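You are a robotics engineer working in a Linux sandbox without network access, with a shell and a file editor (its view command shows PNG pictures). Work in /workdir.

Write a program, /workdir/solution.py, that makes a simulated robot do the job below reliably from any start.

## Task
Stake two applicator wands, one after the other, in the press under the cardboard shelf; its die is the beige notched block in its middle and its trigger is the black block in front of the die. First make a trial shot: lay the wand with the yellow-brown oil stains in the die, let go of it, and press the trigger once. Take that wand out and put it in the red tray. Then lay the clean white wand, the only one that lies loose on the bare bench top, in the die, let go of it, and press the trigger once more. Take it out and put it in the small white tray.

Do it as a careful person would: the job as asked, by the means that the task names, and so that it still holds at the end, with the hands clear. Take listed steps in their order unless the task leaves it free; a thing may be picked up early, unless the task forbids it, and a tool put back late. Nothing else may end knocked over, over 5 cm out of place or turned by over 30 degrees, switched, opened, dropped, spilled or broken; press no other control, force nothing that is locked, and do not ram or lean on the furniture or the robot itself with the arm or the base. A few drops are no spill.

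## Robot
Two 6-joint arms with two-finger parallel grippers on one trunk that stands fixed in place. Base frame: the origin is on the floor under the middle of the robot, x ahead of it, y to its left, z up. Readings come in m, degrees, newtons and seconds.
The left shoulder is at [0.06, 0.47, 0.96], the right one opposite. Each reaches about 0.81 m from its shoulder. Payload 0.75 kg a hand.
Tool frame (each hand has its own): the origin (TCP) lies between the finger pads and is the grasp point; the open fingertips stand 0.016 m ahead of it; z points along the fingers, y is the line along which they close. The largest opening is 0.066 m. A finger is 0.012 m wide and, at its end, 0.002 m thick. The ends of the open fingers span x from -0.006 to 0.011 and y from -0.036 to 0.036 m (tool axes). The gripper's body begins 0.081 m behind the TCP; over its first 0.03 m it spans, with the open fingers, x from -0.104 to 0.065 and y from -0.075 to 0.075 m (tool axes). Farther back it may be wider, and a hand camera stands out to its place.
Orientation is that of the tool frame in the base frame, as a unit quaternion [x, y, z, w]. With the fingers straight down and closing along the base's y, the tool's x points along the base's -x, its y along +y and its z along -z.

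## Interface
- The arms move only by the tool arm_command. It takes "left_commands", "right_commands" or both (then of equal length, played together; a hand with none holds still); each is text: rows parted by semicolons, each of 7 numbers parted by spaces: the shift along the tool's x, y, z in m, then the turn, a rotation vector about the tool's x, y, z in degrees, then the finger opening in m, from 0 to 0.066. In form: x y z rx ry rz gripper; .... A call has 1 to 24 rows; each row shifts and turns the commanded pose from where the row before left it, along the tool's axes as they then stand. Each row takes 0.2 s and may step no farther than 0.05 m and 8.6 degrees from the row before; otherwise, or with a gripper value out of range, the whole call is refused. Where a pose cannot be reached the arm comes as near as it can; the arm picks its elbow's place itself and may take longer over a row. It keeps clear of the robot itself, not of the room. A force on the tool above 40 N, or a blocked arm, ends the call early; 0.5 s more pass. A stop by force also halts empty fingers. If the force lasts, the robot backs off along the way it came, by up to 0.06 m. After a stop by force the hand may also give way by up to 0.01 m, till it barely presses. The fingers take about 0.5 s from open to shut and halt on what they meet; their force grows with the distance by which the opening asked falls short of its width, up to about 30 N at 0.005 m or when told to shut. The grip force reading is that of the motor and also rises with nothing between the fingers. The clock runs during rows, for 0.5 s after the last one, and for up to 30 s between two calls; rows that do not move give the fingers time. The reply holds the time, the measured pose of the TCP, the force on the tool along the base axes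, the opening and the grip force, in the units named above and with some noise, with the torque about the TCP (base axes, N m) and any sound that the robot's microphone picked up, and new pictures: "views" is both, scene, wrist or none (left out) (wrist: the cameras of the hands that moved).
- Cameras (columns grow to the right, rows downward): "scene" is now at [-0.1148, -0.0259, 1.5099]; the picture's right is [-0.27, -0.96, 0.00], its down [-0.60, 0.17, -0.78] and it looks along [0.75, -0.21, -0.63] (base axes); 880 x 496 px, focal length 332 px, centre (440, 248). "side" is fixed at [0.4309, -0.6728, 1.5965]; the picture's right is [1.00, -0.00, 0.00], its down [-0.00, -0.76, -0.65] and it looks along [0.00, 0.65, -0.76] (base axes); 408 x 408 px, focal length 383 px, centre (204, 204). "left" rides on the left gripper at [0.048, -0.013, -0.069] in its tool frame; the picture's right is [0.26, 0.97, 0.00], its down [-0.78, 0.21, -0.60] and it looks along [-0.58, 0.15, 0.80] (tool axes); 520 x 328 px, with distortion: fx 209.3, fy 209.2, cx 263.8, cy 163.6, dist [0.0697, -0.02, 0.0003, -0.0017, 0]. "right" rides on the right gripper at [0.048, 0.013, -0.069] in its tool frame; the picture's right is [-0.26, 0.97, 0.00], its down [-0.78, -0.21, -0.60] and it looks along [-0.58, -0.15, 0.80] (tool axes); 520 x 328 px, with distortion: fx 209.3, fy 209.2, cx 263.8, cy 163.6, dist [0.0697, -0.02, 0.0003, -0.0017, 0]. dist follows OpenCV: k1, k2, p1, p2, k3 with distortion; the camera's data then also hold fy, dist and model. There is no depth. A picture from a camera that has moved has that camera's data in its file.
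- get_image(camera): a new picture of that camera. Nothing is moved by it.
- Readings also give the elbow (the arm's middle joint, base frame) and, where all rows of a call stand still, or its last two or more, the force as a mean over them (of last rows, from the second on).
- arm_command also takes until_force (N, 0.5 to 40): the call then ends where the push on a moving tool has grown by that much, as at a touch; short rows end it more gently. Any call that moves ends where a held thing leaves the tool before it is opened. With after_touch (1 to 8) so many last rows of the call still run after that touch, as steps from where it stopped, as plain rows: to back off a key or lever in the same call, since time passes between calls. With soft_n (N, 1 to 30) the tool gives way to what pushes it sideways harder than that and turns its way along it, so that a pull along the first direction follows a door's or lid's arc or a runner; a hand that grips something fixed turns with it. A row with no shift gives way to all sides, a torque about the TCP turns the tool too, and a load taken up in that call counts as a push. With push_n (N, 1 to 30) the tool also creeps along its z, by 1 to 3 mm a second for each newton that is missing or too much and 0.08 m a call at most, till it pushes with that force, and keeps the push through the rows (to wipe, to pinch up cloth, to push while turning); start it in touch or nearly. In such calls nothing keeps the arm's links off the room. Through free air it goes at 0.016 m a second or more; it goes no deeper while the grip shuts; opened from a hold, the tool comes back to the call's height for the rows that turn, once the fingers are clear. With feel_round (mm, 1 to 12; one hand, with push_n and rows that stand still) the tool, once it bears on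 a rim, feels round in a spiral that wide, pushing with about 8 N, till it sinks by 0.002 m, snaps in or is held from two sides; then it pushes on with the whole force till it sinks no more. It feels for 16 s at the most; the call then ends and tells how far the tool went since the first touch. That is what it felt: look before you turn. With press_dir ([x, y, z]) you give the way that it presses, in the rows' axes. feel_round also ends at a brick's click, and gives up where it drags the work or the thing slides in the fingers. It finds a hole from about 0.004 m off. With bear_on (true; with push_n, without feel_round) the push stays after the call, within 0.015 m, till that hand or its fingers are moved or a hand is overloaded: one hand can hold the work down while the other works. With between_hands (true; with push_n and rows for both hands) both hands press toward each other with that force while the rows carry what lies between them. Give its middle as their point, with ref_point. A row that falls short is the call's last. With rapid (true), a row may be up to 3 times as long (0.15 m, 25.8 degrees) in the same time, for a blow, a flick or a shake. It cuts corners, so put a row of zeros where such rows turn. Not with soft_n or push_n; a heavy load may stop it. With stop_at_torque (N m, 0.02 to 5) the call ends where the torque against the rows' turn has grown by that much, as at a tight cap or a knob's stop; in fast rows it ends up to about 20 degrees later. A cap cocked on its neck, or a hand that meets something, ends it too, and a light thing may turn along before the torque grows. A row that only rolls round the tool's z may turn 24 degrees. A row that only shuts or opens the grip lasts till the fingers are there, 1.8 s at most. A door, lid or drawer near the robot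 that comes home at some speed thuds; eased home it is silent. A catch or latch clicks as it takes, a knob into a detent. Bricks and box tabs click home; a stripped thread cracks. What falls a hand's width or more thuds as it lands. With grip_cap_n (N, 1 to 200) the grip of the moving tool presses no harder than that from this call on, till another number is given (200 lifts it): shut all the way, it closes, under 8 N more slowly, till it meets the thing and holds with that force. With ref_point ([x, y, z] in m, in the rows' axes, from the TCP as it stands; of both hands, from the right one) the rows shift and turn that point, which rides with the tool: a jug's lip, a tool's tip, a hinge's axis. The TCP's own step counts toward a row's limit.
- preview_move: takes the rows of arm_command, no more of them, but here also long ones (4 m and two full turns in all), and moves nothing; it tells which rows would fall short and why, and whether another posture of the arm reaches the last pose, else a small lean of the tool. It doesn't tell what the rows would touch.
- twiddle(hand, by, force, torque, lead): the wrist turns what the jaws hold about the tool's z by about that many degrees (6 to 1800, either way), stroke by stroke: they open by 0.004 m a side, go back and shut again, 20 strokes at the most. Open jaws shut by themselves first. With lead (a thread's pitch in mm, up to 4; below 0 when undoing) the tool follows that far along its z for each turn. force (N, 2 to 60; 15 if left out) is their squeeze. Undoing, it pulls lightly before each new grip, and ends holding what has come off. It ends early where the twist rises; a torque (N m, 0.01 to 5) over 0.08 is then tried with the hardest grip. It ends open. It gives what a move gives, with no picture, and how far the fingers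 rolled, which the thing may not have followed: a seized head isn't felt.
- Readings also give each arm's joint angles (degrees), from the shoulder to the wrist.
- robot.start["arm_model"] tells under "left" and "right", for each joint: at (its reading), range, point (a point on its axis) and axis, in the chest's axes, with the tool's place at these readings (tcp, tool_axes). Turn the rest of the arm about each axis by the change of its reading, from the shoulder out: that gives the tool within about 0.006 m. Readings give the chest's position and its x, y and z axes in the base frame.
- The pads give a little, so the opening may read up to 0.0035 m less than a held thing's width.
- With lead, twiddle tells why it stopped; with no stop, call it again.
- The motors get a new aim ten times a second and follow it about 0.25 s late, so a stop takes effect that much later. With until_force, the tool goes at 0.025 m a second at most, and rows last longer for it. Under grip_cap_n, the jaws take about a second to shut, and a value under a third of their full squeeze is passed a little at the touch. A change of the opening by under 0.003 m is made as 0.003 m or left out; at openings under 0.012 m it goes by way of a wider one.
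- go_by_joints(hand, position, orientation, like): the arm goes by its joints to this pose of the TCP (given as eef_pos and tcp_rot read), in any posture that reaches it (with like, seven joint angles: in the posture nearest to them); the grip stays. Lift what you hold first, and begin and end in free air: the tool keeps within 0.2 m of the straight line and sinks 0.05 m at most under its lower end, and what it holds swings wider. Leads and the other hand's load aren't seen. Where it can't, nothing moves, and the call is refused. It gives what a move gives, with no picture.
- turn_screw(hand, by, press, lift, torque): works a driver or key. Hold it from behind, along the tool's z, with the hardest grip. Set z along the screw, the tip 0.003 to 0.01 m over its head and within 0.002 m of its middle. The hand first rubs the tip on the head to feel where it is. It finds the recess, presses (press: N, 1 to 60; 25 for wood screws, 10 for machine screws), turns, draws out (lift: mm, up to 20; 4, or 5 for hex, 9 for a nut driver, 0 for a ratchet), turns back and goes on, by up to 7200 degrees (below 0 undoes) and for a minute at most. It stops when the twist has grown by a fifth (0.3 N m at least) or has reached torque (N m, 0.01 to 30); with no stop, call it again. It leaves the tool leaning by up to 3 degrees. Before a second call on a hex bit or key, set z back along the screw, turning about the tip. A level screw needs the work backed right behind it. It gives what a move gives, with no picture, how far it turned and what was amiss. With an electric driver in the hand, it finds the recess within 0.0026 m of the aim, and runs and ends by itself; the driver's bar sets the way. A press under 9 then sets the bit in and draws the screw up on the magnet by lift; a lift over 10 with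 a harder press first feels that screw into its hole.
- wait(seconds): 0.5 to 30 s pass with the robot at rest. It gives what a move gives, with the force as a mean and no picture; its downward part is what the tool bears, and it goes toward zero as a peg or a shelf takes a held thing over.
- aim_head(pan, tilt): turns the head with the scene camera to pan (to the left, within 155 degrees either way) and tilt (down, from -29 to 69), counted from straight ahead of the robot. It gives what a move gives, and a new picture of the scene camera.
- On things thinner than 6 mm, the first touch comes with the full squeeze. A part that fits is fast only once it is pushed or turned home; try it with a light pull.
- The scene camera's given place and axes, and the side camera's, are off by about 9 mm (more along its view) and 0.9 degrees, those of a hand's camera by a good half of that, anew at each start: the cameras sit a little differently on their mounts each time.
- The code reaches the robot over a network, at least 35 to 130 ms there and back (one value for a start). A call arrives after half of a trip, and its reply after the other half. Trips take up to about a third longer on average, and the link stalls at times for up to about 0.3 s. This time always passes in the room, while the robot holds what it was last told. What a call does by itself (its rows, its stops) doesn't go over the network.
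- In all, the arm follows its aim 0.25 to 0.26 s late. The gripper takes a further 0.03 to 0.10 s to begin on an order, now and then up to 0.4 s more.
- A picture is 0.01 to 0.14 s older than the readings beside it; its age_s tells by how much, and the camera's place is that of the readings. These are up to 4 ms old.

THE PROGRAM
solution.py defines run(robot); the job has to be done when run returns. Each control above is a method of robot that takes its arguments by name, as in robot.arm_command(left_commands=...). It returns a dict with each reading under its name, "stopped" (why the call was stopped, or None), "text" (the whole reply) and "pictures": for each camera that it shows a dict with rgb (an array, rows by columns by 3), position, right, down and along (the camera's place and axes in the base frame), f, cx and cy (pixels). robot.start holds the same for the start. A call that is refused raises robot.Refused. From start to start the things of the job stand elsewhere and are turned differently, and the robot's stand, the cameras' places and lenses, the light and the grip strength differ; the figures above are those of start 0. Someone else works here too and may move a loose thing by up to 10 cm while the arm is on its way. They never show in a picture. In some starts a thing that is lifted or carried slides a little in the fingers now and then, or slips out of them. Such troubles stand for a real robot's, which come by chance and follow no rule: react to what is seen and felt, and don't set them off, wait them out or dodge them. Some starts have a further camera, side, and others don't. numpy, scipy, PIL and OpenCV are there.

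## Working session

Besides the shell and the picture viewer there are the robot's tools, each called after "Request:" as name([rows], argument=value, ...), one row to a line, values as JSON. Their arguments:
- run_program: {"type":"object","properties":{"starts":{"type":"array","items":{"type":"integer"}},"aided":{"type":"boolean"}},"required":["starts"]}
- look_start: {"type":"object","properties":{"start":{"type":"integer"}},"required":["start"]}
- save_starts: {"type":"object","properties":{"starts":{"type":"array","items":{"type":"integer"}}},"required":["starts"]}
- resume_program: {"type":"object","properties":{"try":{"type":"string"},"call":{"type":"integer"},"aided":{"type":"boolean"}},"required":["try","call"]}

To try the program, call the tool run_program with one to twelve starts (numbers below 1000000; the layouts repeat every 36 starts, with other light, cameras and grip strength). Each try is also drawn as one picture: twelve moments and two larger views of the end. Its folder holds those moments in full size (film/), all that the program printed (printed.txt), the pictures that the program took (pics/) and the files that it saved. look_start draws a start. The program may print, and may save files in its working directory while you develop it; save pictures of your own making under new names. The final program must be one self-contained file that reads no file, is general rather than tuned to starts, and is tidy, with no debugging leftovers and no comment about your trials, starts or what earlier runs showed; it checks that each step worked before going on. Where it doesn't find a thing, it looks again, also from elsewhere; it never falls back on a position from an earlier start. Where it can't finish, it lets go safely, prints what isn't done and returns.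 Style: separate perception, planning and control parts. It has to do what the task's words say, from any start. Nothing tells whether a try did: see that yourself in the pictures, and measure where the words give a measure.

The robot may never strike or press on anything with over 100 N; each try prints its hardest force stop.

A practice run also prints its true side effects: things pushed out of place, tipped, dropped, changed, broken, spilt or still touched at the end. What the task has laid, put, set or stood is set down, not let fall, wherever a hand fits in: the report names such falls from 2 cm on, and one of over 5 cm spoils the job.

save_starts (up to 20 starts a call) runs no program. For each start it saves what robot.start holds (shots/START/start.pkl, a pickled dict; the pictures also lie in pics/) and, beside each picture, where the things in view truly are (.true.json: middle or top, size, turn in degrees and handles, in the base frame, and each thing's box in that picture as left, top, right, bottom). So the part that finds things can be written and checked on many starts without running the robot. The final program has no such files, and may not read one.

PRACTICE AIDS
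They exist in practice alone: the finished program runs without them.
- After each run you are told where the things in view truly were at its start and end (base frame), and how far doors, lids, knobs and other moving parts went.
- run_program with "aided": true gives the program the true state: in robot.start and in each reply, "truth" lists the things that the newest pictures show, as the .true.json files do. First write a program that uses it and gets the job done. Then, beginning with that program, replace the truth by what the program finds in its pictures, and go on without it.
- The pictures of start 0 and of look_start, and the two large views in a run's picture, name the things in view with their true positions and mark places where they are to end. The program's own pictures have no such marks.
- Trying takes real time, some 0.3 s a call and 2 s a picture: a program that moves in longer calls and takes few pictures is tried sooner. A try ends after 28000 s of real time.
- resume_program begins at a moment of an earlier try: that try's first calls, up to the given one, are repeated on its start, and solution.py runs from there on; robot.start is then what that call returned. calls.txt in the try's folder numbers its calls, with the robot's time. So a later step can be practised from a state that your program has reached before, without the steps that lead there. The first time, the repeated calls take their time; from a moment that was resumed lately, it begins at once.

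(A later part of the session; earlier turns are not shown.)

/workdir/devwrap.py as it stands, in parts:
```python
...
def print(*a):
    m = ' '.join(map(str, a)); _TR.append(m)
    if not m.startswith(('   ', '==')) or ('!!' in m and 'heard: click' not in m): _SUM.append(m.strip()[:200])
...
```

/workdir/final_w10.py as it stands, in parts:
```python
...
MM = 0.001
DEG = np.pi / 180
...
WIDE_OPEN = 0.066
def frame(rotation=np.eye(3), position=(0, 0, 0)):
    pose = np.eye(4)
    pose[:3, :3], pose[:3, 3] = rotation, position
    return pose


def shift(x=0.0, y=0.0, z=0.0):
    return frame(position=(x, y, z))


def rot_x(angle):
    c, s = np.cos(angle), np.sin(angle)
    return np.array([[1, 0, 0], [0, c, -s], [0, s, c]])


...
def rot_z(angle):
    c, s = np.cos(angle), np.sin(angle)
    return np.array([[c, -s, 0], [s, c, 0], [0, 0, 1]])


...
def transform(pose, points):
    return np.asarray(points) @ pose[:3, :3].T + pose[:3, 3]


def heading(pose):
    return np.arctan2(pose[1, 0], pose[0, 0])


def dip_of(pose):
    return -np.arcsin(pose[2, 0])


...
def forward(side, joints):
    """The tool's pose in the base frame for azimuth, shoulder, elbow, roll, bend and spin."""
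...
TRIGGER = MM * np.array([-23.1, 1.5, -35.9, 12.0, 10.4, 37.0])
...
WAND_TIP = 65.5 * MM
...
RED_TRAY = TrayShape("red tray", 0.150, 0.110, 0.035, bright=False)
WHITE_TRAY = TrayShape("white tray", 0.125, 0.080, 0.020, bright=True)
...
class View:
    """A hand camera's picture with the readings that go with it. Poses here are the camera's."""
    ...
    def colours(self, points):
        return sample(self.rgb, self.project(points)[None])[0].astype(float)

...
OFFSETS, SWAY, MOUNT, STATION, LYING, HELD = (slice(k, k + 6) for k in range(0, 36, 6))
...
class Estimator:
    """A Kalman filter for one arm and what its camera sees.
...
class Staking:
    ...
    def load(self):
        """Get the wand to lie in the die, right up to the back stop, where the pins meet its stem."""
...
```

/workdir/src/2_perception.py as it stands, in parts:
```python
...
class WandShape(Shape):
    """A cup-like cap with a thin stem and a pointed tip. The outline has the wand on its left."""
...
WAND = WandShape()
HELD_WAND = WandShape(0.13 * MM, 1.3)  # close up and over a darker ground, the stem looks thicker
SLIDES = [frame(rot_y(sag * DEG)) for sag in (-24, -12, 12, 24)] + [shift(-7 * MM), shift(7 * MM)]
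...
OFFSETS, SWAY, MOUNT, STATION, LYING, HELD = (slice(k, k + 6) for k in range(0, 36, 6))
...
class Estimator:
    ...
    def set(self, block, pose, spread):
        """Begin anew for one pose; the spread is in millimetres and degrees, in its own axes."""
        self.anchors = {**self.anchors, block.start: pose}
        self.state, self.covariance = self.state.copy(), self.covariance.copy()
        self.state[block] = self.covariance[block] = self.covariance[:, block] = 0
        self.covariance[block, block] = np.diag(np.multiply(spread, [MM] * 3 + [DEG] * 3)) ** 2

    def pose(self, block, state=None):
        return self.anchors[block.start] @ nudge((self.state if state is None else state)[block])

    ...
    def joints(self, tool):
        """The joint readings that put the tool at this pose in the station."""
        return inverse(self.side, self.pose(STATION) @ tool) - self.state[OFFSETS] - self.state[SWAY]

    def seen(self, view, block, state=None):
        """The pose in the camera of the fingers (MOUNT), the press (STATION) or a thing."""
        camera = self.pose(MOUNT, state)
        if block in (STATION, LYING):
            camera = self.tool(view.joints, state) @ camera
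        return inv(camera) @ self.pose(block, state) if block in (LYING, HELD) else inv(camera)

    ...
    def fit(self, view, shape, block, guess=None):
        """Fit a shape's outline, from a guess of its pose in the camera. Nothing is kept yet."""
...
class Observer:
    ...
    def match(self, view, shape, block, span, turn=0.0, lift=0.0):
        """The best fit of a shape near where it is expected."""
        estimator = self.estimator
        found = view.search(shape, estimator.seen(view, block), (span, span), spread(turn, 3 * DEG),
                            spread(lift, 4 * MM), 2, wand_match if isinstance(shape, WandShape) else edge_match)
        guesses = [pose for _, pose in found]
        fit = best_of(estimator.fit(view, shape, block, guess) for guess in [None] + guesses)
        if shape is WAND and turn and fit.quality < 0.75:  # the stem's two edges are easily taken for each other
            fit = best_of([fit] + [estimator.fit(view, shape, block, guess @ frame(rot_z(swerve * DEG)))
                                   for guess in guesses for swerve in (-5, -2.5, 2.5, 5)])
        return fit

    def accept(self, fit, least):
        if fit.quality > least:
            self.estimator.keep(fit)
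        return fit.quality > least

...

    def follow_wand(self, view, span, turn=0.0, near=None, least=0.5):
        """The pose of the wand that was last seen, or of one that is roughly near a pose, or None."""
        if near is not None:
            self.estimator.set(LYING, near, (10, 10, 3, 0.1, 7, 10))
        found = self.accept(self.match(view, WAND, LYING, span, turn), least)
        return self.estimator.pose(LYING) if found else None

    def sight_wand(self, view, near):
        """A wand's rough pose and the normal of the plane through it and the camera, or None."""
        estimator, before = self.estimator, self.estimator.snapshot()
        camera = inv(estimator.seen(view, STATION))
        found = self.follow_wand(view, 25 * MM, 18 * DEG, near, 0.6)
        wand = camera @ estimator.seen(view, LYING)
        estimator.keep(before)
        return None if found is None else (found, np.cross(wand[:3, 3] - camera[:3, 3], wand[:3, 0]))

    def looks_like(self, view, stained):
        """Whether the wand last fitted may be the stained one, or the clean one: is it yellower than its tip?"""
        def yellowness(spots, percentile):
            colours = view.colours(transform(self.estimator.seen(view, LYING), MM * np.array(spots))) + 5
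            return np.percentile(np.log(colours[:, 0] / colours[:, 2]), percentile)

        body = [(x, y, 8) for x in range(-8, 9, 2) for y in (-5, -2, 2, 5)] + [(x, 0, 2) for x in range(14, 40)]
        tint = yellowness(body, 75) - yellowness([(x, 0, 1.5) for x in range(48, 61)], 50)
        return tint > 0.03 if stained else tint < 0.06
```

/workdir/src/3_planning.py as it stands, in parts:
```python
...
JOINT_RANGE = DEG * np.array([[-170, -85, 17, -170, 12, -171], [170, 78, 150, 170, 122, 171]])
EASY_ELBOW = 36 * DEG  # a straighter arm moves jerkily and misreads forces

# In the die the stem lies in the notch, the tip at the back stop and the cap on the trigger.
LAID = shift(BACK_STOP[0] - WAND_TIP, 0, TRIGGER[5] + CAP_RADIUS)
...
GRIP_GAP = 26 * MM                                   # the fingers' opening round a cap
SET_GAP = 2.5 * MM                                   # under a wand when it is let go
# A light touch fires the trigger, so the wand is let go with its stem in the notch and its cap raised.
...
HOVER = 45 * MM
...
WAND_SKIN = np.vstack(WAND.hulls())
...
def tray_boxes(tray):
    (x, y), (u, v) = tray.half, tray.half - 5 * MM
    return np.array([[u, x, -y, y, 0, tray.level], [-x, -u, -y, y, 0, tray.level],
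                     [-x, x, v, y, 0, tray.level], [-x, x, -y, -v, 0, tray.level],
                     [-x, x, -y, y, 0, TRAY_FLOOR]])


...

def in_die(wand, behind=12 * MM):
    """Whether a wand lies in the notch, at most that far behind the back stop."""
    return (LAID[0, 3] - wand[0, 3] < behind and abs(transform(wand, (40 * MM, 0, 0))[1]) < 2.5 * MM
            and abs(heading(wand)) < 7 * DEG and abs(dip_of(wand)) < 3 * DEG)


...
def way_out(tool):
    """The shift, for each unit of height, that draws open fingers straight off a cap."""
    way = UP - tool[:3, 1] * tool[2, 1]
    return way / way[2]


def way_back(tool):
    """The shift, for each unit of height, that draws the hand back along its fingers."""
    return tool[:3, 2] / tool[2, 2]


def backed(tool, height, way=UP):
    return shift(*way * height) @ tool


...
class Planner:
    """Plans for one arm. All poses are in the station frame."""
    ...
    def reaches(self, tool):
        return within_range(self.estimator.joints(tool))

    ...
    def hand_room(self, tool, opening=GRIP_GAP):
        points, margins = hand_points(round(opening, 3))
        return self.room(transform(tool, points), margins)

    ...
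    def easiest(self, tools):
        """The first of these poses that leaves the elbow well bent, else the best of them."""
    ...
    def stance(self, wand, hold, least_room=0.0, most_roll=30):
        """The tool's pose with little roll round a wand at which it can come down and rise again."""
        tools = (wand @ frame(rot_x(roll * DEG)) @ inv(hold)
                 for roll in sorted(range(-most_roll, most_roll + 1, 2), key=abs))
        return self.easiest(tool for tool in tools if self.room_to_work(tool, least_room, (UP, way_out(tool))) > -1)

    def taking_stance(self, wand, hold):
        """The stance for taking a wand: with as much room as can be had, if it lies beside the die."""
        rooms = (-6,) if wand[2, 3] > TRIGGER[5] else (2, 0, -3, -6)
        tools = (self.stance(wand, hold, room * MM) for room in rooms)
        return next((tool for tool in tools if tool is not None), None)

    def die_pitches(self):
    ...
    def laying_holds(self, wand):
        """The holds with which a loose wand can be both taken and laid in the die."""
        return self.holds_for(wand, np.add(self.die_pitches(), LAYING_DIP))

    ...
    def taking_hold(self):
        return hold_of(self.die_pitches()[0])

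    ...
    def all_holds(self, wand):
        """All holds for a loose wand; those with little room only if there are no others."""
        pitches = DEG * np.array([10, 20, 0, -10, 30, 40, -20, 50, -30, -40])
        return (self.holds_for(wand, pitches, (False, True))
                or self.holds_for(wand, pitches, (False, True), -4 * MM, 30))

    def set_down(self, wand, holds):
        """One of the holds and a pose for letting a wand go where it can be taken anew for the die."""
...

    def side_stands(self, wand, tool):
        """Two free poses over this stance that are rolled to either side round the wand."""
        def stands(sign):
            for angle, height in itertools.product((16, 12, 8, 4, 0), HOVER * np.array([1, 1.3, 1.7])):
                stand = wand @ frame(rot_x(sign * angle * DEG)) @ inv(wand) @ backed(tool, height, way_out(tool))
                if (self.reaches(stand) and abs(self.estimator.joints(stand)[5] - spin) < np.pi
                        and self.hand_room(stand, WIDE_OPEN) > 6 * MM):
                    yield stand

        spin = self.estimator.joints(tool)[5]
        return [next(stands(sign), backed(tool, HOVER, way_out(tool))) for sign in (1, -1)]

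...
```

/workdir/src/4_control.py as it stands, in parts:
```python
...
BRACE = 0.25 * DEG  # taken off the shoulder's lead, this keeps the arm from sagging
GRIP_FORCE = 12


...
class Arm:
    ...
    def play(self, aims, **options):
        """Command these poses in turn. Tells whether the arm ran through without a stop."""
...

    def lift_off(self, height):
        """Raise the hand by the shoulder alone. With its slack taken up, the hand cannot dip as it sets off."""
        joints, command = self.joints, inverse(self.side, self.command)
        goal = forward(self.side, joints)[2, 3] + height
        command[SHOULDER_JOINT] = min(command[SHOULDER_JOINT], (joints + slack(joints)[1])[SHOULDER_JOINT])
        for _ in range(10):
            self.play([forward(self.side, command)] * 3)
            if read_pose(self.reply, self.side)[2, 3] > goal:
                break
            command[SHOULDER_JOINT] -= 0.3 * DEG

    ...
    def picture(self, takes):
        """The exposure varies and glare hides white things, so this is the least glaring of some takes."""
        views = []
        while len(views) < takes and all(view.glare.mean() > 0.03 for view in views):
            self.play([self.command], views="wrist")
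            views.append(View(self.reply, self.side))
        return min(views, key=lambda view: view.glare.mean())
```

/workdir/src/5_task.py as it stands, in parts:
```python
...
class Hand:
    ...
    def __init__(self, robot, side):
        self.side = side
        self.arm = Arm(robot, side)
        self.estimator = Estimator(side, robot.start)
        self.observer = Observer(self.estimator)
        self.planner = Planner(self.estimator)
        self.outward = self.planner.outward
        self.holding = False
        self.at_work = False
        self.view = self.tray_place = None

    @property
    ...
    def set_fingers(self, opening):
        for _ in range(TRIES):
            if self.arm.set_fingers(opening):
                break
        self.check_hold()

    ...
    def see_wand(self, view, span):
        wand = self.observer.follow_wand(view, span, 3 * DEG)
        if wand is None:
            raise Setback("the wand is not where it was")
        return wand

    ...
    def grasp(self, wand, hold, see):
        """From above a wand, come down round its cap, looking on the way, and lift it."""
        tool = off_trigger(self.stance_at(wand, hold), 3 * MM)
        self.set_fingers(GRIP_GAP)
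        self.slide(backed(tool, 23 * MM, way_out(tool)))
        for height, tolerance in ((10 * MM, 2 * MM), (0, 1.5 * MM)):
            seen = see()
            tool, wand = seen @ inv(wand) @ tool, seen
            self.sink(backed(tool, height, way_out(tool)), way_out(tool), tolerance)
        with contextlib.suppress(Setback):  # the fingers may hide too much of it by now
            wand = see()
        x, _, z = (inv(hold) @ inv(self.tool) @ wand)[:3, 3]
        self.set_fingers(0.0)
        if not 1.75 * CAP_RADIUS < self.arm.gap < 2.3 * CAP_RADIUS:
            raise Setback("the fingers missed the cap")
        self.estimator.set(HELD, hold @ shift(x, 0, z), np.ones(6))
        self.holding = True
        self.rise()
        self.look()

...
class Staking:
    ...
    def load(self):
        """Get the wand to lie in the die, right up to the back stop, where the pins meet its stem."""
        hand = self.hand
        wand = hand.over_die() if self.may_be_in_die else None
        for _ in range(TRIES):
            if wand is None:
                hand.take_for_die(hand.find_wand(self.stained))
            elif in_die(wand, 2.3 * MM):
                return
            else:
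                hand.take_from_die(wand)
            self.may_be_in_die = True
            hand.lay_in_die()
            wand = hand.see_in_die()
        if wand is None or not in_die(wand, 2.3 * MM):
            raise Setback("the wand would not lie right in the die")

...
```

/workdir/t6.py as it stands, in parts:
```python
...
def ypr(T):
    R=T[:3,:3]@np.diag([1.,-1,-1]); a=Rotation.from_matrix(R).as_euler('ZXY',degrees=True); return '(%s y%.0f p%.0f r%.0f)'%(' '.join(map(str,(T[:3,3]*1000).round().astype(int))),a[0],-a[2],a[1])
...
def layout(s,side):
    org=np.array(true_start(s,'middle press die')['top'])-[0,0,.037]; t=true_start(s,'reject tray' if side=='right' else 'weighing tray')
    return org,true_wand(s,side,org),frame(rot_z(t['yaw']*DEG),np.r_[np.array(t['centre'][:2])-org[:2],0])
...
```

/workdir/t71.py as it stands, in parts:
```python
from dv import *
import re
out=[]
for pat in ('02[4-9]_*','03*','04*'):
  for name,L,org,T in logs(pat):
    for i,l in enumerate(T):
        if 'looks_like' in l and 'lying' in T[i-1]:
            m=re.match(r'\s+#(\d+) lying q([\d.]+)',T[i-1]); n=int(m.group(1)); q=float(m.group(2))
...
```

View /workdir/tmp/m1.png

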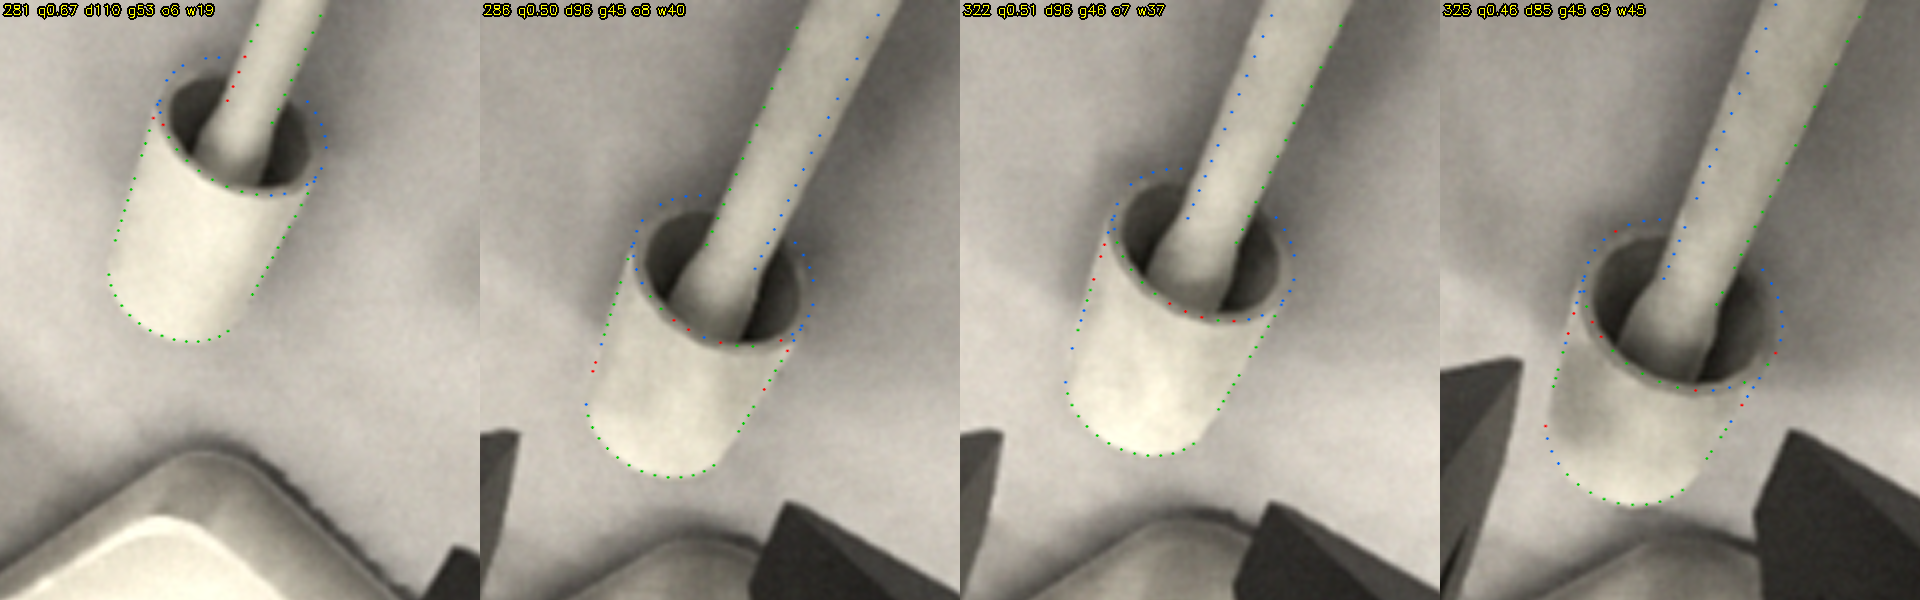

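```bash
cd /workdir && sed -i "s/('02\[4-9\]_\*','03\*','04\*')/('02[5-9]_*','03*','04[1-9]*')/" t71.py && python t71.py && python t72.py
```

```text
right [-0.084 -0.004  0.014  0.022  0.028  0.029  0.031  0.036  0.058  0.07   0.072  0.085  0.086  0.087  0.087  0.09   0.091  0.096  0.1    0.106  0.108  0.109  0.113  0.114
  0.114  0.119  0.121  0.122  0.124  0.125  0.128  0.128  0.128  0.136  0.136  0.136  0.137  0.137  0.137  0.137  0.143  0.145  0.146  0.146  0.147  0.148  0.153  0.153
  0.153  0.153  0.154  0.155  0.155  0.156  0.157  0.16   0.161  0.162  0.167  0.171  0.171  0.177  0.178  0.181  0.188  0.189  0.191  0.195  0.196  0.197  0.198  0.203
  0.205  0.21   0.213  0.213  0.218  0.494]
  false []
left [-0.028 -0.024 -0.009 -0.008 -0.008 -0.008 -0.005 -0.005 -0.005 -0.004 -0.004 -0.004 -0.004 -0.004 -0.004 -0.003 -0.001 -0.    -0.    -0.    -0.     0.     0.     0.
  0.     0.     0.     0.     0.     0.     0.     0.     0.     0.001  0.001  0.002  0.002  0.002  0.002  0.003  0.003  0.003  0.004  0.004  0.004  0.004  0.004  0.004
  0.004  0.004  0.005  0.005  0.006  0.008  0.008  0.012  0.013  0.016  0.016  0.016  0.018  0.02   0.024]
  false []
```

View /workdir/tmp/m1.png

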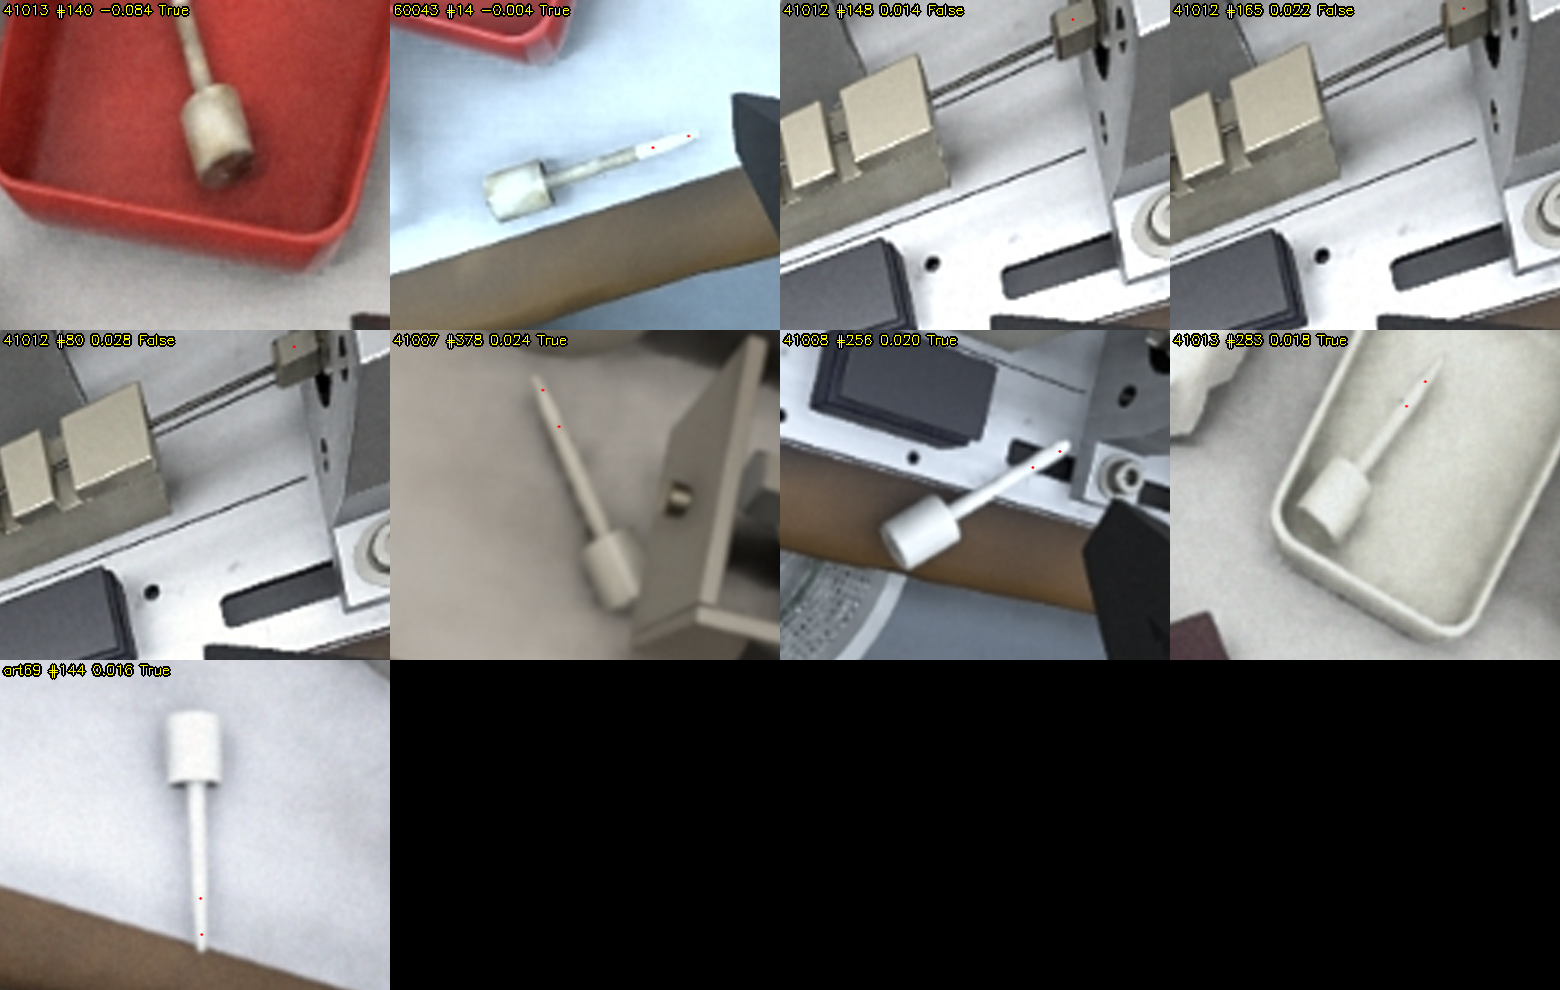

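```bash
cd /workdir && cat > t73.py <<'E'
from dv import *
S=pickle.load(open('tmp/set71.pkl','rb'))
res=[]
for o in S:
    v=View(o['view']['r'],o['side'])
    def logs_(spots): return np.log(v.colours(transform(o['pose'], MM * np.array(spots))) + 5)
    cap=logs_([(x, y, 8) for x in range(-8, 9, 2) for y in (-5, -2, 2, 5)]); stem=logs_([(x, 0, 2) for x in range(14, 40)]); tip=logs_([(x, 0, 1.5) for x in range(48, 61)])
    body=np.vstack([cap,stem])
    tint=np.percentile(body[:,0]-body[:,2],75)-np.median(tip[:,0]-tip[:,2])
    dark=np.median(tip[:,2])-np.median(stem[-14:,2])
    res.append((o['side'],bool(o['ok']) if o['ok'] is not None else None,tint,dark,o['run'],o['n'],o['q']))
for side in('right','left'):
    R=np.array([r[2:4] for r in res if r[0]==side and r[1] is not False])
    print(side,'dark',np.sort(R[:,1]).round(2)); print('  sum',np.sort(R[:,0]+.3*R[:,1]).round(2))
print([(r[0],round(r[2],2),round(r[3],2),r[4],r[5],r[6]) for r in res if r[1] is False])
E
python t73.py
```

```text
right dark [-0.15  0.15  0.19  0.26  0.26  0.27  0.27  0.27  0.29  0.29  0.29  0.3   0.31  0.31  0.31  0.31  0.32  0.32  0.32  0.32  0.32  0.32  0.32  0.33  0.33  0.33  0.33  0.33
  0.34  0.34  0.34  0.35  0.35  0.35  0.35  0.35  0.36  0.36  0.36  0.37  0.37  0.37  0.37  0.38  0.38  0.38  0.39  0.39  0.4   0.4   0.4   0.4   0.4   0.41  0.42  0.43
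  0.43  0.43  0.43  0.43  0.43  0.44  0.44  0.45  0.46  0.46  0.48]
  sum [-0.13  0.04  0.09  0.14  0.16  0.17  0.17  0.18  0.18  0.18  0.19  0.19  0.19  0.2   0.2   0.21  0.21  0.22  0.22  0.22  0.22  0.23  0.24  0.24  0.25  0.25  0.25  0.26
  0.26  0.26  0.26  0.26  0.26  0.26  0.26  0.26  0.26  0.26  0.26  0.26  0.26  0.26  0.27  0.27  0.27  0.27  0.27  0.27  0.28  0.28  0.28  0.28  0.28  0.29  0.29  0.3
  0.3   0.3   0.3   0.3   0.3   0.3   0.31  0.31  0.33  0.34  0.36]
left dark [-0.06 -0.05 -0.03 -0.03 -0.03 -0.03 -0.02 -0.02 -0.02 -0.02 -0.02 -0.02 -0.02 -0.02 -0.02 -0.02 -0.02 -0.02 -0.01 -0.01 -0.01 -0.01 -0.01 -0.01 -0.01 -0.01 -0.01 -0.01
 -0.01 -0.01 -0.01 -0.01 -0.01 -0.01 -0.01 -0.   -0.   -0.   -0.    0.    0.    0.    0.    0.    0.    0.    0.    0.    0.    0.    0.    0.    0.    0.    0.    0.
  0.    0.    0.    0.    0.04  0.06]
  sum [-0.04 -0.03 -0.02 -0.02 -0.01 -0.01 -0.01 -0.01 -0.01 -0.01 -0.01 -0.01 -0.01 -0.01 -0.01 -0.01 -0.   -0.   -0.   -0.   -0.   -0.   -0.   -0.   -0.   -0.   -0.   -0.
 -0.   -0.   -0.   -0.   -0.    0.    0.    0.    0.    0.    0.    0.    0.    0.    0.    0.    0.    0.    0.    0.    0.    0.    0.01  0.01  0.01  0.01  0.01  0.01
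  0.01  0.01  0.02  0.02  0.03  0.04]
[('right', np.float64(0.15), np.float64(-0.45), '026_start30032', 66, 0.79), ('right', np.float64(0.16), np.float64(-0.33), '026_start30032', 81, 0.76), ('right', np.float64(0.14), np.float64(-0.45), '026_start30032', 96, 0.81), ('right', np.float64(0.15), np.float64(-0.34), '026_start30032', 149, 0.83), ('left', np.float64(-0.01), np.float64(-0.0), '028_start30042', 197, 0.69), ('right', np.float64(0.1), np.float64(0.03), '029_start41009', 177, 0.68), ('right', np.float64(0.03), np.float64(-0.4), '030_start41012', 80, 0.71), ('right', np.float64(0.04), np.float64(-0.4), '030_start41012', 131, 0.7), ('right', np.float64(0.01), np.float64(-0.4), '030_start41012', 148, 0.7), ('right', np.float64(0.02), np.float64(-0.47), '030_start41012', 165, 0.72), ('right', np.float64(0.03), np.float64(-0.39), '030_start41012', 182, 0.7), ('right', np.float64(0.49), np.float64(-0.03), '041_start60043', 14, 0.7)]
```

```bash
cd /workdir && cp -r src src_bak_w11a && python - <<'E'
import re
def sub(f,a,b):
    s=open(f).read(); assert s.count(a)==1,(f,a,s.count(a)); open(f,'w').write(s.replace(a,b))
P,PL,C,T='src/2_perception.py','src/3_planning.py','src/4_control.py','src/5_task.py'
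s=open(P).read(); i=s.index('    def looks_like(')
open(P,'w').write(s[:i]+'''    def looks_like(self, view, stained):
        """Whether the wand last fitted may be the stained one, or the clean one.

        The yellow-brown oil takes the blue out of the stem and leaves the tip white.
        """
        def blue(start, end):
            spots = MM * np.array([(x, 0, 1.8) for x in range(start, end)])
            return np.median(view.colours(transform(self.estimator.seen(view, LYING), spots))[:, 2]) + 5

        stain = np.log(blue(48, 61) / blue(26, 40))
        return stain > 0.1 if stained else stain < 0.2
''')
s=open(P).read().replace('HELD_WAND','NEAR_WAND'); open(P,'w').write(s)
sub(P,'''NEAR_WAND = WandShape(0.13 * MM, 1.3)  # close up and over a darker ground, the stem looks thicker''','''NEAR_WAND = WandShape(0.13 * MM, 1.3)  # close up and over a darker ground, the stem looks thicker''')
sub(P,'''        if shape is WAND and turn and fit.quality < 0.75:  # the stem's two edges are easily taken for each other
''','''        if isinstance(shape, WandShape) and turn and fit.quality < 0.75:  # the stem's two edges are easily confused
''')
sub(P,'''    def follow_wand(self, view, span, turn=0.0, near=None, least=0.5):
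        """The pose of the wand that was last seen, or of one that is roughly near a pose, or None."""
        if near is not None:
            self.estimator.set(LYING, near, (10, 10, 3, 0.1, 7, 10))
        found = self.accept(self.match(view, WAND, LYING, span, turn), least)
''','''    def follow_wand(self, view, span, turn=0.0, near=None, least=0.5, shapes=(WAND,)):
        """The pose of the wand that was last seen, or of one that is roughly near a pose, or None."""
        if near is not None:
            self.estimator.set(LYING, near, (10, 10, 3, 0.1, 7, 10))
        found = any(self.accept(self.match(view, shape, LYING, span, turn), least) for shape in shapes)
''')
sub(P,'''self.follow_wand(view, 25 * MM, 18 * DEG, near, 0.6)''','''self.follow_wand(view, 25 * MM, 18 * DEG, near, 0.6, (WAND, NEAR_WAND))''')
sub(T,'''        wand = self.observer.follow_wand(view, span, 3 * DEG)
''','''        wand = self.observer.follow_wand(view, span, 3 * DEG, shapes=(WAND, NEAR_WAND))
''')
# planning
sub(PL,'''def in_die(wand, behind=12 * MM):
    """Whether a wand lies in the notch, at most that far behind the back stop."""
    return (LAID[0, 3] - wand[0, 3] < behind and abs(transform(wand, (40 * MM, 0, 0))[1]) < 2.5 * MM
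            and abs(heading(wand)) < 7 * DEG and abs(dip_of(wand)) < 3 * DEG)
''','''def in_die(wand, behind=12 * MM, askew=7 * DEG):
    """Whether a wand lies in the notch, at most that far behind the back stop and that much askew."""
    return (LAID[0, 3] - wand[0, 3] < behind and abs(transform(wand, (40 * MM, 0, 0))[1]) < 2.5 * MM
            and abs(heading(wand)) < askew and abs(dip_of(wand)) < 3 * DEG)
''')
sub(PL,'''        """The stance for taking a wand: with as much room as can be had, if it lies beside the die."""
        rooms = (-6,) if wand[2, 3] > TRIGGER[5] else (2, 0, -3, -6)
        tools = (self.stance(wand, hold, room * MM) for room in rooms)
        return next((tool for tool in tools if tool is not None), None)
''','''        """The stance for taking a wand: with the most room, or on the die squarer if that eases the reach."""
        if wand[2, 3] > TRIGGER[5]:
            skew = np.clip(heading(wand), -5 * DEG, 5 * DEG)
            tools = (self.stance(wand @ frame(rot_z(-share * skew)), hold, -6 * MM) for share in (0, 0.5, 1))
            return self.easiest(tool for tool in tools if tool is not None)
        tools = (self.stance(wand, hold, room * MM) for room in (2, 0, -3, -6))
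        return next((tool for tool in tools if tool is not None), None)
''')
sub(PL,'''    def side_stands(self, wand, tool):
        """Two free poses over this stance that are rolled to either side round the wand."""
        def stands(sign):
            for angle, height in itertools.product((16, 12, 8, 4, 0), HOVER * np.array([1, 1.3, 1.7])):
                stand = wand @ frame(rot_x(sign * angle * DEG)) @ inv(wand) @ backed(tool, height, way_out(tool))
                if (self.reaches(stand) and abs(self.estimator.joints(stand)[5] - spin) < np.pi
                        and self.hand_room(stand, WIDE_OPEN) > 6 * MM):
                    yield stand
''','''    def sees(self, tool, wand):
        """Whether the camera would have a wand's cap and half of its stem in its picture."""
        points = transform(inv(tool @ self.estimator.pose(MOUNT)) @ wand, WAND_SKIN[WAND_SKIN[:, 0] < WAND_TIP / 2])
        return bool((np.abs(points[:, :2]) < points[:, 2:] * FIELD_OF_VIEW).all())

    def side_stands(self, wand, tool):
        """Two free poses over this stance that are rolled to either side round the wand, and see it."""
        def stands(sign):
            for angle, height, way in itertools.product(
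                    (16, 12, 8, 4, 0), HOVER * np.array([1, 1.3, 1.7]), (way_out(tool), way_back(tool))):
                stand = wand @ frame(rot_x(sign * angle * DEG)) @ inv(wand) @ backed(tool, height, way)
                if (self.reaches(stand) and abs(self.estimator.joints(stand)[5] - spin) < np.pi
                        and self.sees(stand, wand) and self.hand_room(stand, WIDE_OPEN) > 6 * MM):
                    yield stand
''')
sub(PL,'''EASY_ELBOW = 36 * DEG  # a straighter arm moves jerkily and misreads forces
''','''EASY_ELBOW = 36 * DEG       # a straighter arm moves jerkily and misreads forces
FIELD_OF_VIEW = (1.1, 0.72)  # of a hand camera: half the width and height, for each unit of distance
''')
sub(PL,'''SET_GAP = 2.5 * MM ''','''GUIDING_GAP = 20 * MM                                # at which they keep a cap from rolling off
SET_GAP = 2.5 * MM ''')
# control
sub(C,'''GRIP_FORCE = 12
''','''RESTING_LEAD = DEG * np.array([0, -0.7, 0.1, 0, -0.2, 0])  # with this, no joint is about to slip
GRIP_FORCE = 12
''')
sub(C,'''    def lift_off(self, height):''','''    def settle(self):
        """Take the lead off the joints, or else the fingers' motion would shake them on by a millimetre or two."""
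        self.play([forward(self.side, self.joints + RESTING_LEAD)])

    def lift_off(self, height):''')
# task
sub(T,'''        with contextlib.suppress(Setback):  # the fingers may hide too much of it by now
''','''        self.arm.settle()
        with contextlib.suppress(Setback):  # the fingers may hide too much of it by now
''')
sub(T,'''        self.holding = False
        self.set_fingers(GRIP_GAP)
        if self.arm.gap < GRIP_GAP - 4 * MM:
''','''        self.arm.settle()
        self.holding = False
        self.set_fingers(GUIDING_GAP)
        self.set_fingers(GRIP_GAP)
        if self.arm.gap < GRIP_GAP - 4 * MM:
''')
sub(T,'''        """Get the wand to lie in the die, right up to the back stop, where the pins meet its stem."""
''','''        """Get the wand to lie in the die up to the back stop, and straight, lest the shot throw it out."""
''')
sub(T,'''            elif in_die(wand, 2.3 * MM):
                return
''','''            elif in_die(wand, 2.3 * MM, 3.3 * DEG):
                return
''')
E
sed -i 's/HELD_WAND/NEAR_WAND/g' devwrap.py; grep -n "shape is WAND" devwrap.py; cat t6.py
```

```text
48:    m = '   #%d %s q%.2f' % (_S['n'], {MOUNT.start: 'fing', STATION.start: 'press', LYING.start: 'lying' if shape is WAND else 'tray', HELD.start: 'held'}[block.start], fit.quality)
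from dv import *
st=pickle.load(open('shots/0/start.pkl','rb'))
def ypr(T):
    R=T[:3,:3]@np.diag([1.,-1,-1]); a=Rotation.from_matrix(R).as_euler('ZXY',degrees=True); return '(%s y%.0f p%.0f r%.0f)'%(' '.join(map(str,(T[:3,3]*1000).round().astype(int))),a[0],-a[2],a[1])
def rt(r): return r and '%d z%.0f x%.0f'%(len(r),1000*max(p[2,3] for p in r),1000*min(p[0,3] for p in r))
def check(s,side,org,W,place):
    t0=time.time(); shape=RED_TRAY if side=='right' else WHITE_TRAY
    est=Estimator(side,st); est.set(STATION,shift(*org),(1,)*6); P=Planner(est); P.obstacles['tray']=(place,tray_boxes(shape)); up=shift(z=HOVER)
    pit=P.die_pitches(); H=P.laying_holds(W); m='%d %s'%(s,side[0]); bad=False
    if not H:
        pl=P.set_down(W,P.all_holds(W))
        if pl is None: return m+' NO PLAN %d holds'%len(P.all_holds(W)),True
        A=P.stance(W,pl[0]); B=P.stance(pl[1],pl[0]); r=P.route(up@A,up@B,.018,pl[0]); bad|=r is None
        m+=' pick %s set %s cap%.0f h%.0f d%.0f [%s]'%(ypr(A),ypr(B),pl[1][0,3]*1000,heading(pl[1])/DEG,dip_of(pl[1])/DEG,rt(r)); W=resting(pl[1],0,0); H=P.laying_holds(W)
    A=P.stance(W,H[0]); D=P.laying_stance(H[0]); r=P.route(up@A,up@D,.018,H[0]); bad|=r is None; m+=' die %s e%.0f [%s]'%(ypr(D),est.joints(D)[2]/DEG,rt(r))
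    h=P.taking_hold(); D=off_trigger(P.stance(LAID,h,-.006),.003); m+=" take "+ypr(D); m+=' room%.1f/%.1f'%(1000*P.hand_room(D),1000*P.room_to_work(D,-1,(UP,way_out(D))))
    t1=time.time(); T=P.tray_stance(shape,place,h); m+=' tt%.1f'%(time.time()-t1)
    if T is None: m+=' NO TRAY'; bad=True
    else: r=P.route(up@D,backed(T,HOVER,way_back(T)),.018,h); bad|=r is None; m+=' tray %s sp%.0f room%.1f spare%.0f [%s]'%(ypr(T),est.joints(T)[5]/DEG,1000*P.room_to_work(T,-1,(way_back(T),)),1000*spare_in(shape,place,T@h),rt(r))
    return m+' t%.1f'%(time.time()-t0),bad
def layout(s,side):
    org=np.array(true_start(s,'middle press die')['top'])-[0,0,.037]; t=true_start(s,'reject tray' if side=='right' else 'weighing tray')
    return org,true_wand(s,side,org),frame(rot_z(t['yaw']*DEG),np.r_[np.array(t['centre'][:2])-org[:2],0])
if __name__=='__main__':
  for s in eval(sys.argv[1]):
    for side in ('right','left'):
        m,bad=check(s,side,*layout(s,side)); print('BAD' if bad else '',m)
```

```bash
cd /workdir && sed -i "s/'lying' if shape is WAND else 'tray'/'lying' if shape is WAND else 'lyingN' if shape is NEAR_WAND else 'tray'/" devwrap.py && cat > t74.py <<'E'
from t6 import *
for s in eval(sys.argv[1]):
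  for side in ('right','left'):
    org,W,place=layout(s,side); shape=RED_TRAY if side=='right' else WHITE_TRAY
    est=Estimator(side,st); est.set(STATION,shift(*org),(1,)*6); P=Planner(est); P.obstacles['tray']=(place,tray_boxes(shape))
    H=P.laying_holds(W); h=H[0] if H else P.set_down(W,P.all_holds(W))[0]
    tool=P.taking_stance(W,h); new=P.side_stands(W,tool); sees=P.sees; P.sees=lambda *a: True; old=P.side_stands(W,tool); P.sees=sees
    if not all(np.allclose(a,b) for a,b in zip(old,new)) or not all(sees(t,W) for t in new):
        print(s,side[0],ypr(tool),'old',*map(ypr,old),'new',*map(ypr,new),[sees(t,W) for t in new])
    if side=='left' and s in (11,13,31):
        h=P.taking_hold()
        print('   ',s,[(k,None if t is None else '%s e%.0f'%(ypr(t),est.joints(t)[2]/DEG)) for k in (-6,-3,0,3,6.5) for t in [P.taking_stance(shift(.03)@frame(rot_z(k*DEG))@shift(-.03)@LAID,h)]])
E
(python t74.py "range(0,36,2)" > tmp/a.txt &  python t74.py "range(1,36,2)" > tmp/b.txt; wait); cat tmp/a.txt tmp/b.txt
```

```text
0 l (24 317 22 y-161 p-30 r12) old (19 329 66 y-161 p-30 r16) (1 301 68 y-161 p-30 r-4) new (-6 321 66 y-161 p-30 r16) (1 301 68 y-161 p-30 r-4) [True, True]
2 l (24 317 22 y-161 p-30 r12) old (16 338 78 y-161 p-30 r20) (1 301 68 y-161 p-30 r-4) new (-28 329 95 y-161 p-30 r20) (1 301 68 y-161 p-30 r-4) [True, True]
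6 l (23 317 22 y-161 p-30 r12) old (15 338 97 y-161 p-30 r16) (0 301 68 y-161 p-30 r-4) new (-27 323 97 y-161 p-30 r16) (0 301 68 y-161 p-30 r-4) [True, True]
8 l (24 317 22 y-161 p-30 r12) old (16 338 78 y-161 p-30 r20) (1 301 68 y-161 p-30 r-4) new (-28 329 95 y-161 p-30 r20) (1 301 68 y-161 p-30 r-4) [True, True]
10 l (23 317 22 y-161 p-30 r12) old (18 329 66 y-161 p-30 r16) (0 301 68 y-161 p-30 r-4) new (-7 321 66 y-161 p-30 r16) (0 301 68 y-161 p-30 r-4) [True, True]
12 l (24 317 22 y-161 p-30 r12) old (19 329 66 y-161 p-30 r16) (1 301 68 y-161 p-30 r-4) new (-6 321 66 y-161 p-30 r16) (1 301 68 y-161 p-30 r-4) [True, True]
14 l (24 317 22 y-161 p-30 r12) old (19 329 66 y-161 p-30 r16) (1 301 68 y-161 p-30 r-4) new (-6 321 66 y-161 p-30 r16) (1 301 68 y-161 p-30 r-4) [True, True]
16 l (24 317 22 y-161 p-30 r12) old (19 329 66 y-161 p-30 r16) (1 301 68 y-161 p-30 r-4) new (-6 321 66 y-161 p-30 r16) (1 301 68 y-161 p-30 r-4) [True, True]
18 l (23 317 22 y-161 p-30 r12) old (15 338 97 y-161 p-30 r16) (0 301 68 y-161 p-30 r-4) new (-27 323 97 y-161 p-30 r16) (0 301 68 y-161 p-30 r-4) [True, True]
20 l (24 317 22 y-161 p-30 r12) old (16 338 78 y-161 p-30 r20) (1 301 68 y-161 p-30 r-4) new (-28 329 95 y-161 p-30 r20) (1 301 68 y-161 p-30 r-4) [True, True]
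22 l (24 317 22 y-161 p-30 r12) old (16 338 78 y-161 p-30 r20) (1 301 68 y-161 p-30 r-4) new (-28 329 95 y-161 p-30 r20) (1 301 68 y-161 p-30 r-4) [True, True]
24 l (23 317 22 y-161 p-30 r12) old (18 329 66 y-161 p-30 r16) (0 301 68 y-161 p-30 r-4) new (-7 321 66 y-161 p-30 r16) (0 301 68 y-161 p-30 r-4) [True, True]
26 l (24 317 22 y-161 p-30 r12) old (16 338 97 y-161 p-30 r16) (1 301 68 y-161 p-30 r-4) new (-26 323 97 y-161 p-30 r16) (1 301 68 y-161 p-30 r-4) [True, True]
30 l (24 317 22 y-161 p-30 r12) old (16 338 78 y-161 p-30 r20) (1 301 68 y-161 p-30 r-4) new (-28 329 95 y-161 p-30 r20) (1 301 68 y-161 p-30 r-4) [True, True]
32 l (24 317 22 y-161 p-30 r12) old (19 329 66 y-161 p-30 r16) (1 301 68 y-161 p-30 r-4) new (-15 322 79 y-161 p-30 r16) (1 301 68 y-161 p-30 r-4) [True, True]
34 l (24 317 22 y-161 p-30 r12) old (19 329 66 y-161 p-30 r16) (1 301 68 y-161 p-30 r-4) new (-6 321 66 y-161 p-30 r16) (1 301 68 y-161 p-30 r-4) [True, True]
1 l (24 317 22 y-161 p-30 r12) old (19 329 66 y-161 p-30 r16) (1 301 68 y-161 p-30 r-4) new (-6 321 66 y-161 p-30 r16) (1 301 68 y-161 p-30 r-4) [True, True]
3 l (23 317 22 y-161 p-30 r12) old (18 329 66 y-161 p-30 r16) (0 301 68 y-161 p-30 r-4) new (-16 322 79 y-161 p-30 r16) (0 301 68 y-161 p-30 r-4) [True, True]
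5 l (24 317 22 y-161 p-30 r12) old (19 329 66 y-161 p-30 r16) (1 301 68 y-161 p-30 r-4) new (-6 321 66 y-161 p-30 r16) (1 301 68 y-161 p-30 r-4) [True, True]
7 l (23 317 22 y-161 p-30 r12) old (18 329 66 y-161 p-30 r16) (0 301 68 y-161 p-30 r-4) new (-7 321 66 y-161 p-30 r16) (0 301 68 y-161 p-30 r-4) [True, True]
9 l (23 317 22 y-161 p-30 r12) old (18 329 66 y-161 p-30 r16) (0 301 68 y-161 p-30 r-4) new (-7 321 66 y-161 p-30 r16) (0 301 68 y-161 p-30 r-4) [True, True]
11 l (24 317 22 y-161 p-30 r12) old (12 349 93 y-161 p-30 r24) (1 301 68 y-161 p-30 r-4) new (-7 325 65 y-161 p-30 r20) (1 301 68 y-161 p-30 r-4) [True, True]
    11 [(-6, '(-22 10 54 y-6 p35 r-30) e36'), (-3, '(-22 7 54 y-3 p35 r-30) e34'), (0, '(-23 5 54 y-0 p35 r-30) e31'), (3, '(-23 2 54 y0 p35 r-30) e29'), (6.5, None)]
13 l (24 317 22 y-161 p-30 r12) old (12 349 93 y-161 p-30 r24) (1 301 68 y-161 p-30 r-4) new (-7 325 65 y-161 p-30 r20) (1 301 68 y-161 p-30 r-4) [True, True]
    13 [(-6, '(-22 10 54 y-6 p35 r-30) e36'), (-3, '(-22 7 54 y-3 p35 r-30) e34'), (0, '(-23 5 54 y-0 p35 r-30) e31'), (3, '(-23 2 54 y0 p35 r-30) e29'), (6.5, None)]
15 l (24 317 22 y-161 p-30 r12) old (19 329 66 y-161 p-30 r16) (1 301 68 y-161 p-30 r-4) new (-15 322 79 y-161 p-30 r16) (1 301 68 y-161 p-30 r-4) [True, True]
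17 l (24 317 22 y-161 p-30 r12) old (19 329 66 y-161 p-30 r16) (1 301 68 y-161 p-30 r-4) new (-15 322 79 y-161 p-30 r16) (1 301 68 y-161 p-30 r-4) [True, True]
19 l (24 317 22 y-161 p-30 r12) old (19 329 66 y-161 p-30 r16) (1 301 68 y-161 p-30 r-4) new (-6 321 66 y-161 p-30 r16) (1 301 68 y-161 p-30 r-4) [True, True]
21 l (24 317 22 y-161 p-30 r12) old (19 329 66 y-161 p-30 r16) (1 301 68 y-161 p-30 r-4) new (-6 321 66 y-161 p-30 r16) (1 301 68 y-161 p-30 r-4) [True, True]
23 l (24 317 22 y-161 p-30 r12) old (19 329 66 y-161 p-30 r16) (1 301 68 y-161 p-30 r-4) new (-6 321 66 y-161 p-30 r16) (1 301 68 y-161 p-30 r-4) [True, True]
25 l (24 317 22 y-161 p-30 r12) old (19 329 66 y-161 p-30 r16) (1 301 68 y-161 p-30 r-4) new (-6 321 66 y-161 p-30 r16) (1 301 68 y-161 p-30 r-4) [True, True]
27 l (23 317 22 y-161 p-30 r12) old (15 338 97 y-161 p-30 r16) (0 301 68 y-161 p-30 r-4) new (-27 323 97 y-161 p-30 r16) (0 301 68 y-161 p-30 r-4) [True, True]
29 l (23 317 22 y-161 p-30 r12) old (15 338 97 y-161 p-30 r16) (0 301 68 y-161 p-30 r-4) new (-27 323 97 y-161 p-30 r16) (0 301 68 y-161 p-30 r-4) [True, True]
31 l (24 317 22 y-161 p-30 r12) old (12 349 93 y-161 p-30 r24) (1 301 68 y-161 p-30 r-4) new (-7 325 65 y-161 p-30 r20) (1 301 68 y-161 p-30 r-4) [True, True]
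    31 [(-6, '(-22 10 54 y-6 p35 r-30) e36'), (-3, '(-22 7 54 y-3 p35 r-30) e34'), (0, '(-23 5 54 y-0 p35 r-30) e31'), (3, '(-23 2 54 y0 p35 r-30) e29'), (6.5, None)]
35 l (24 317 22 y-161 p-30 r12) old (19 329 66 y-161 p-30 r16) (1 301 68 y-161 p-30 r-4) new (-15 322 79 y-161 p-30 r16) (1 301 68 y-161 p-30 r-4) [True, True]
```

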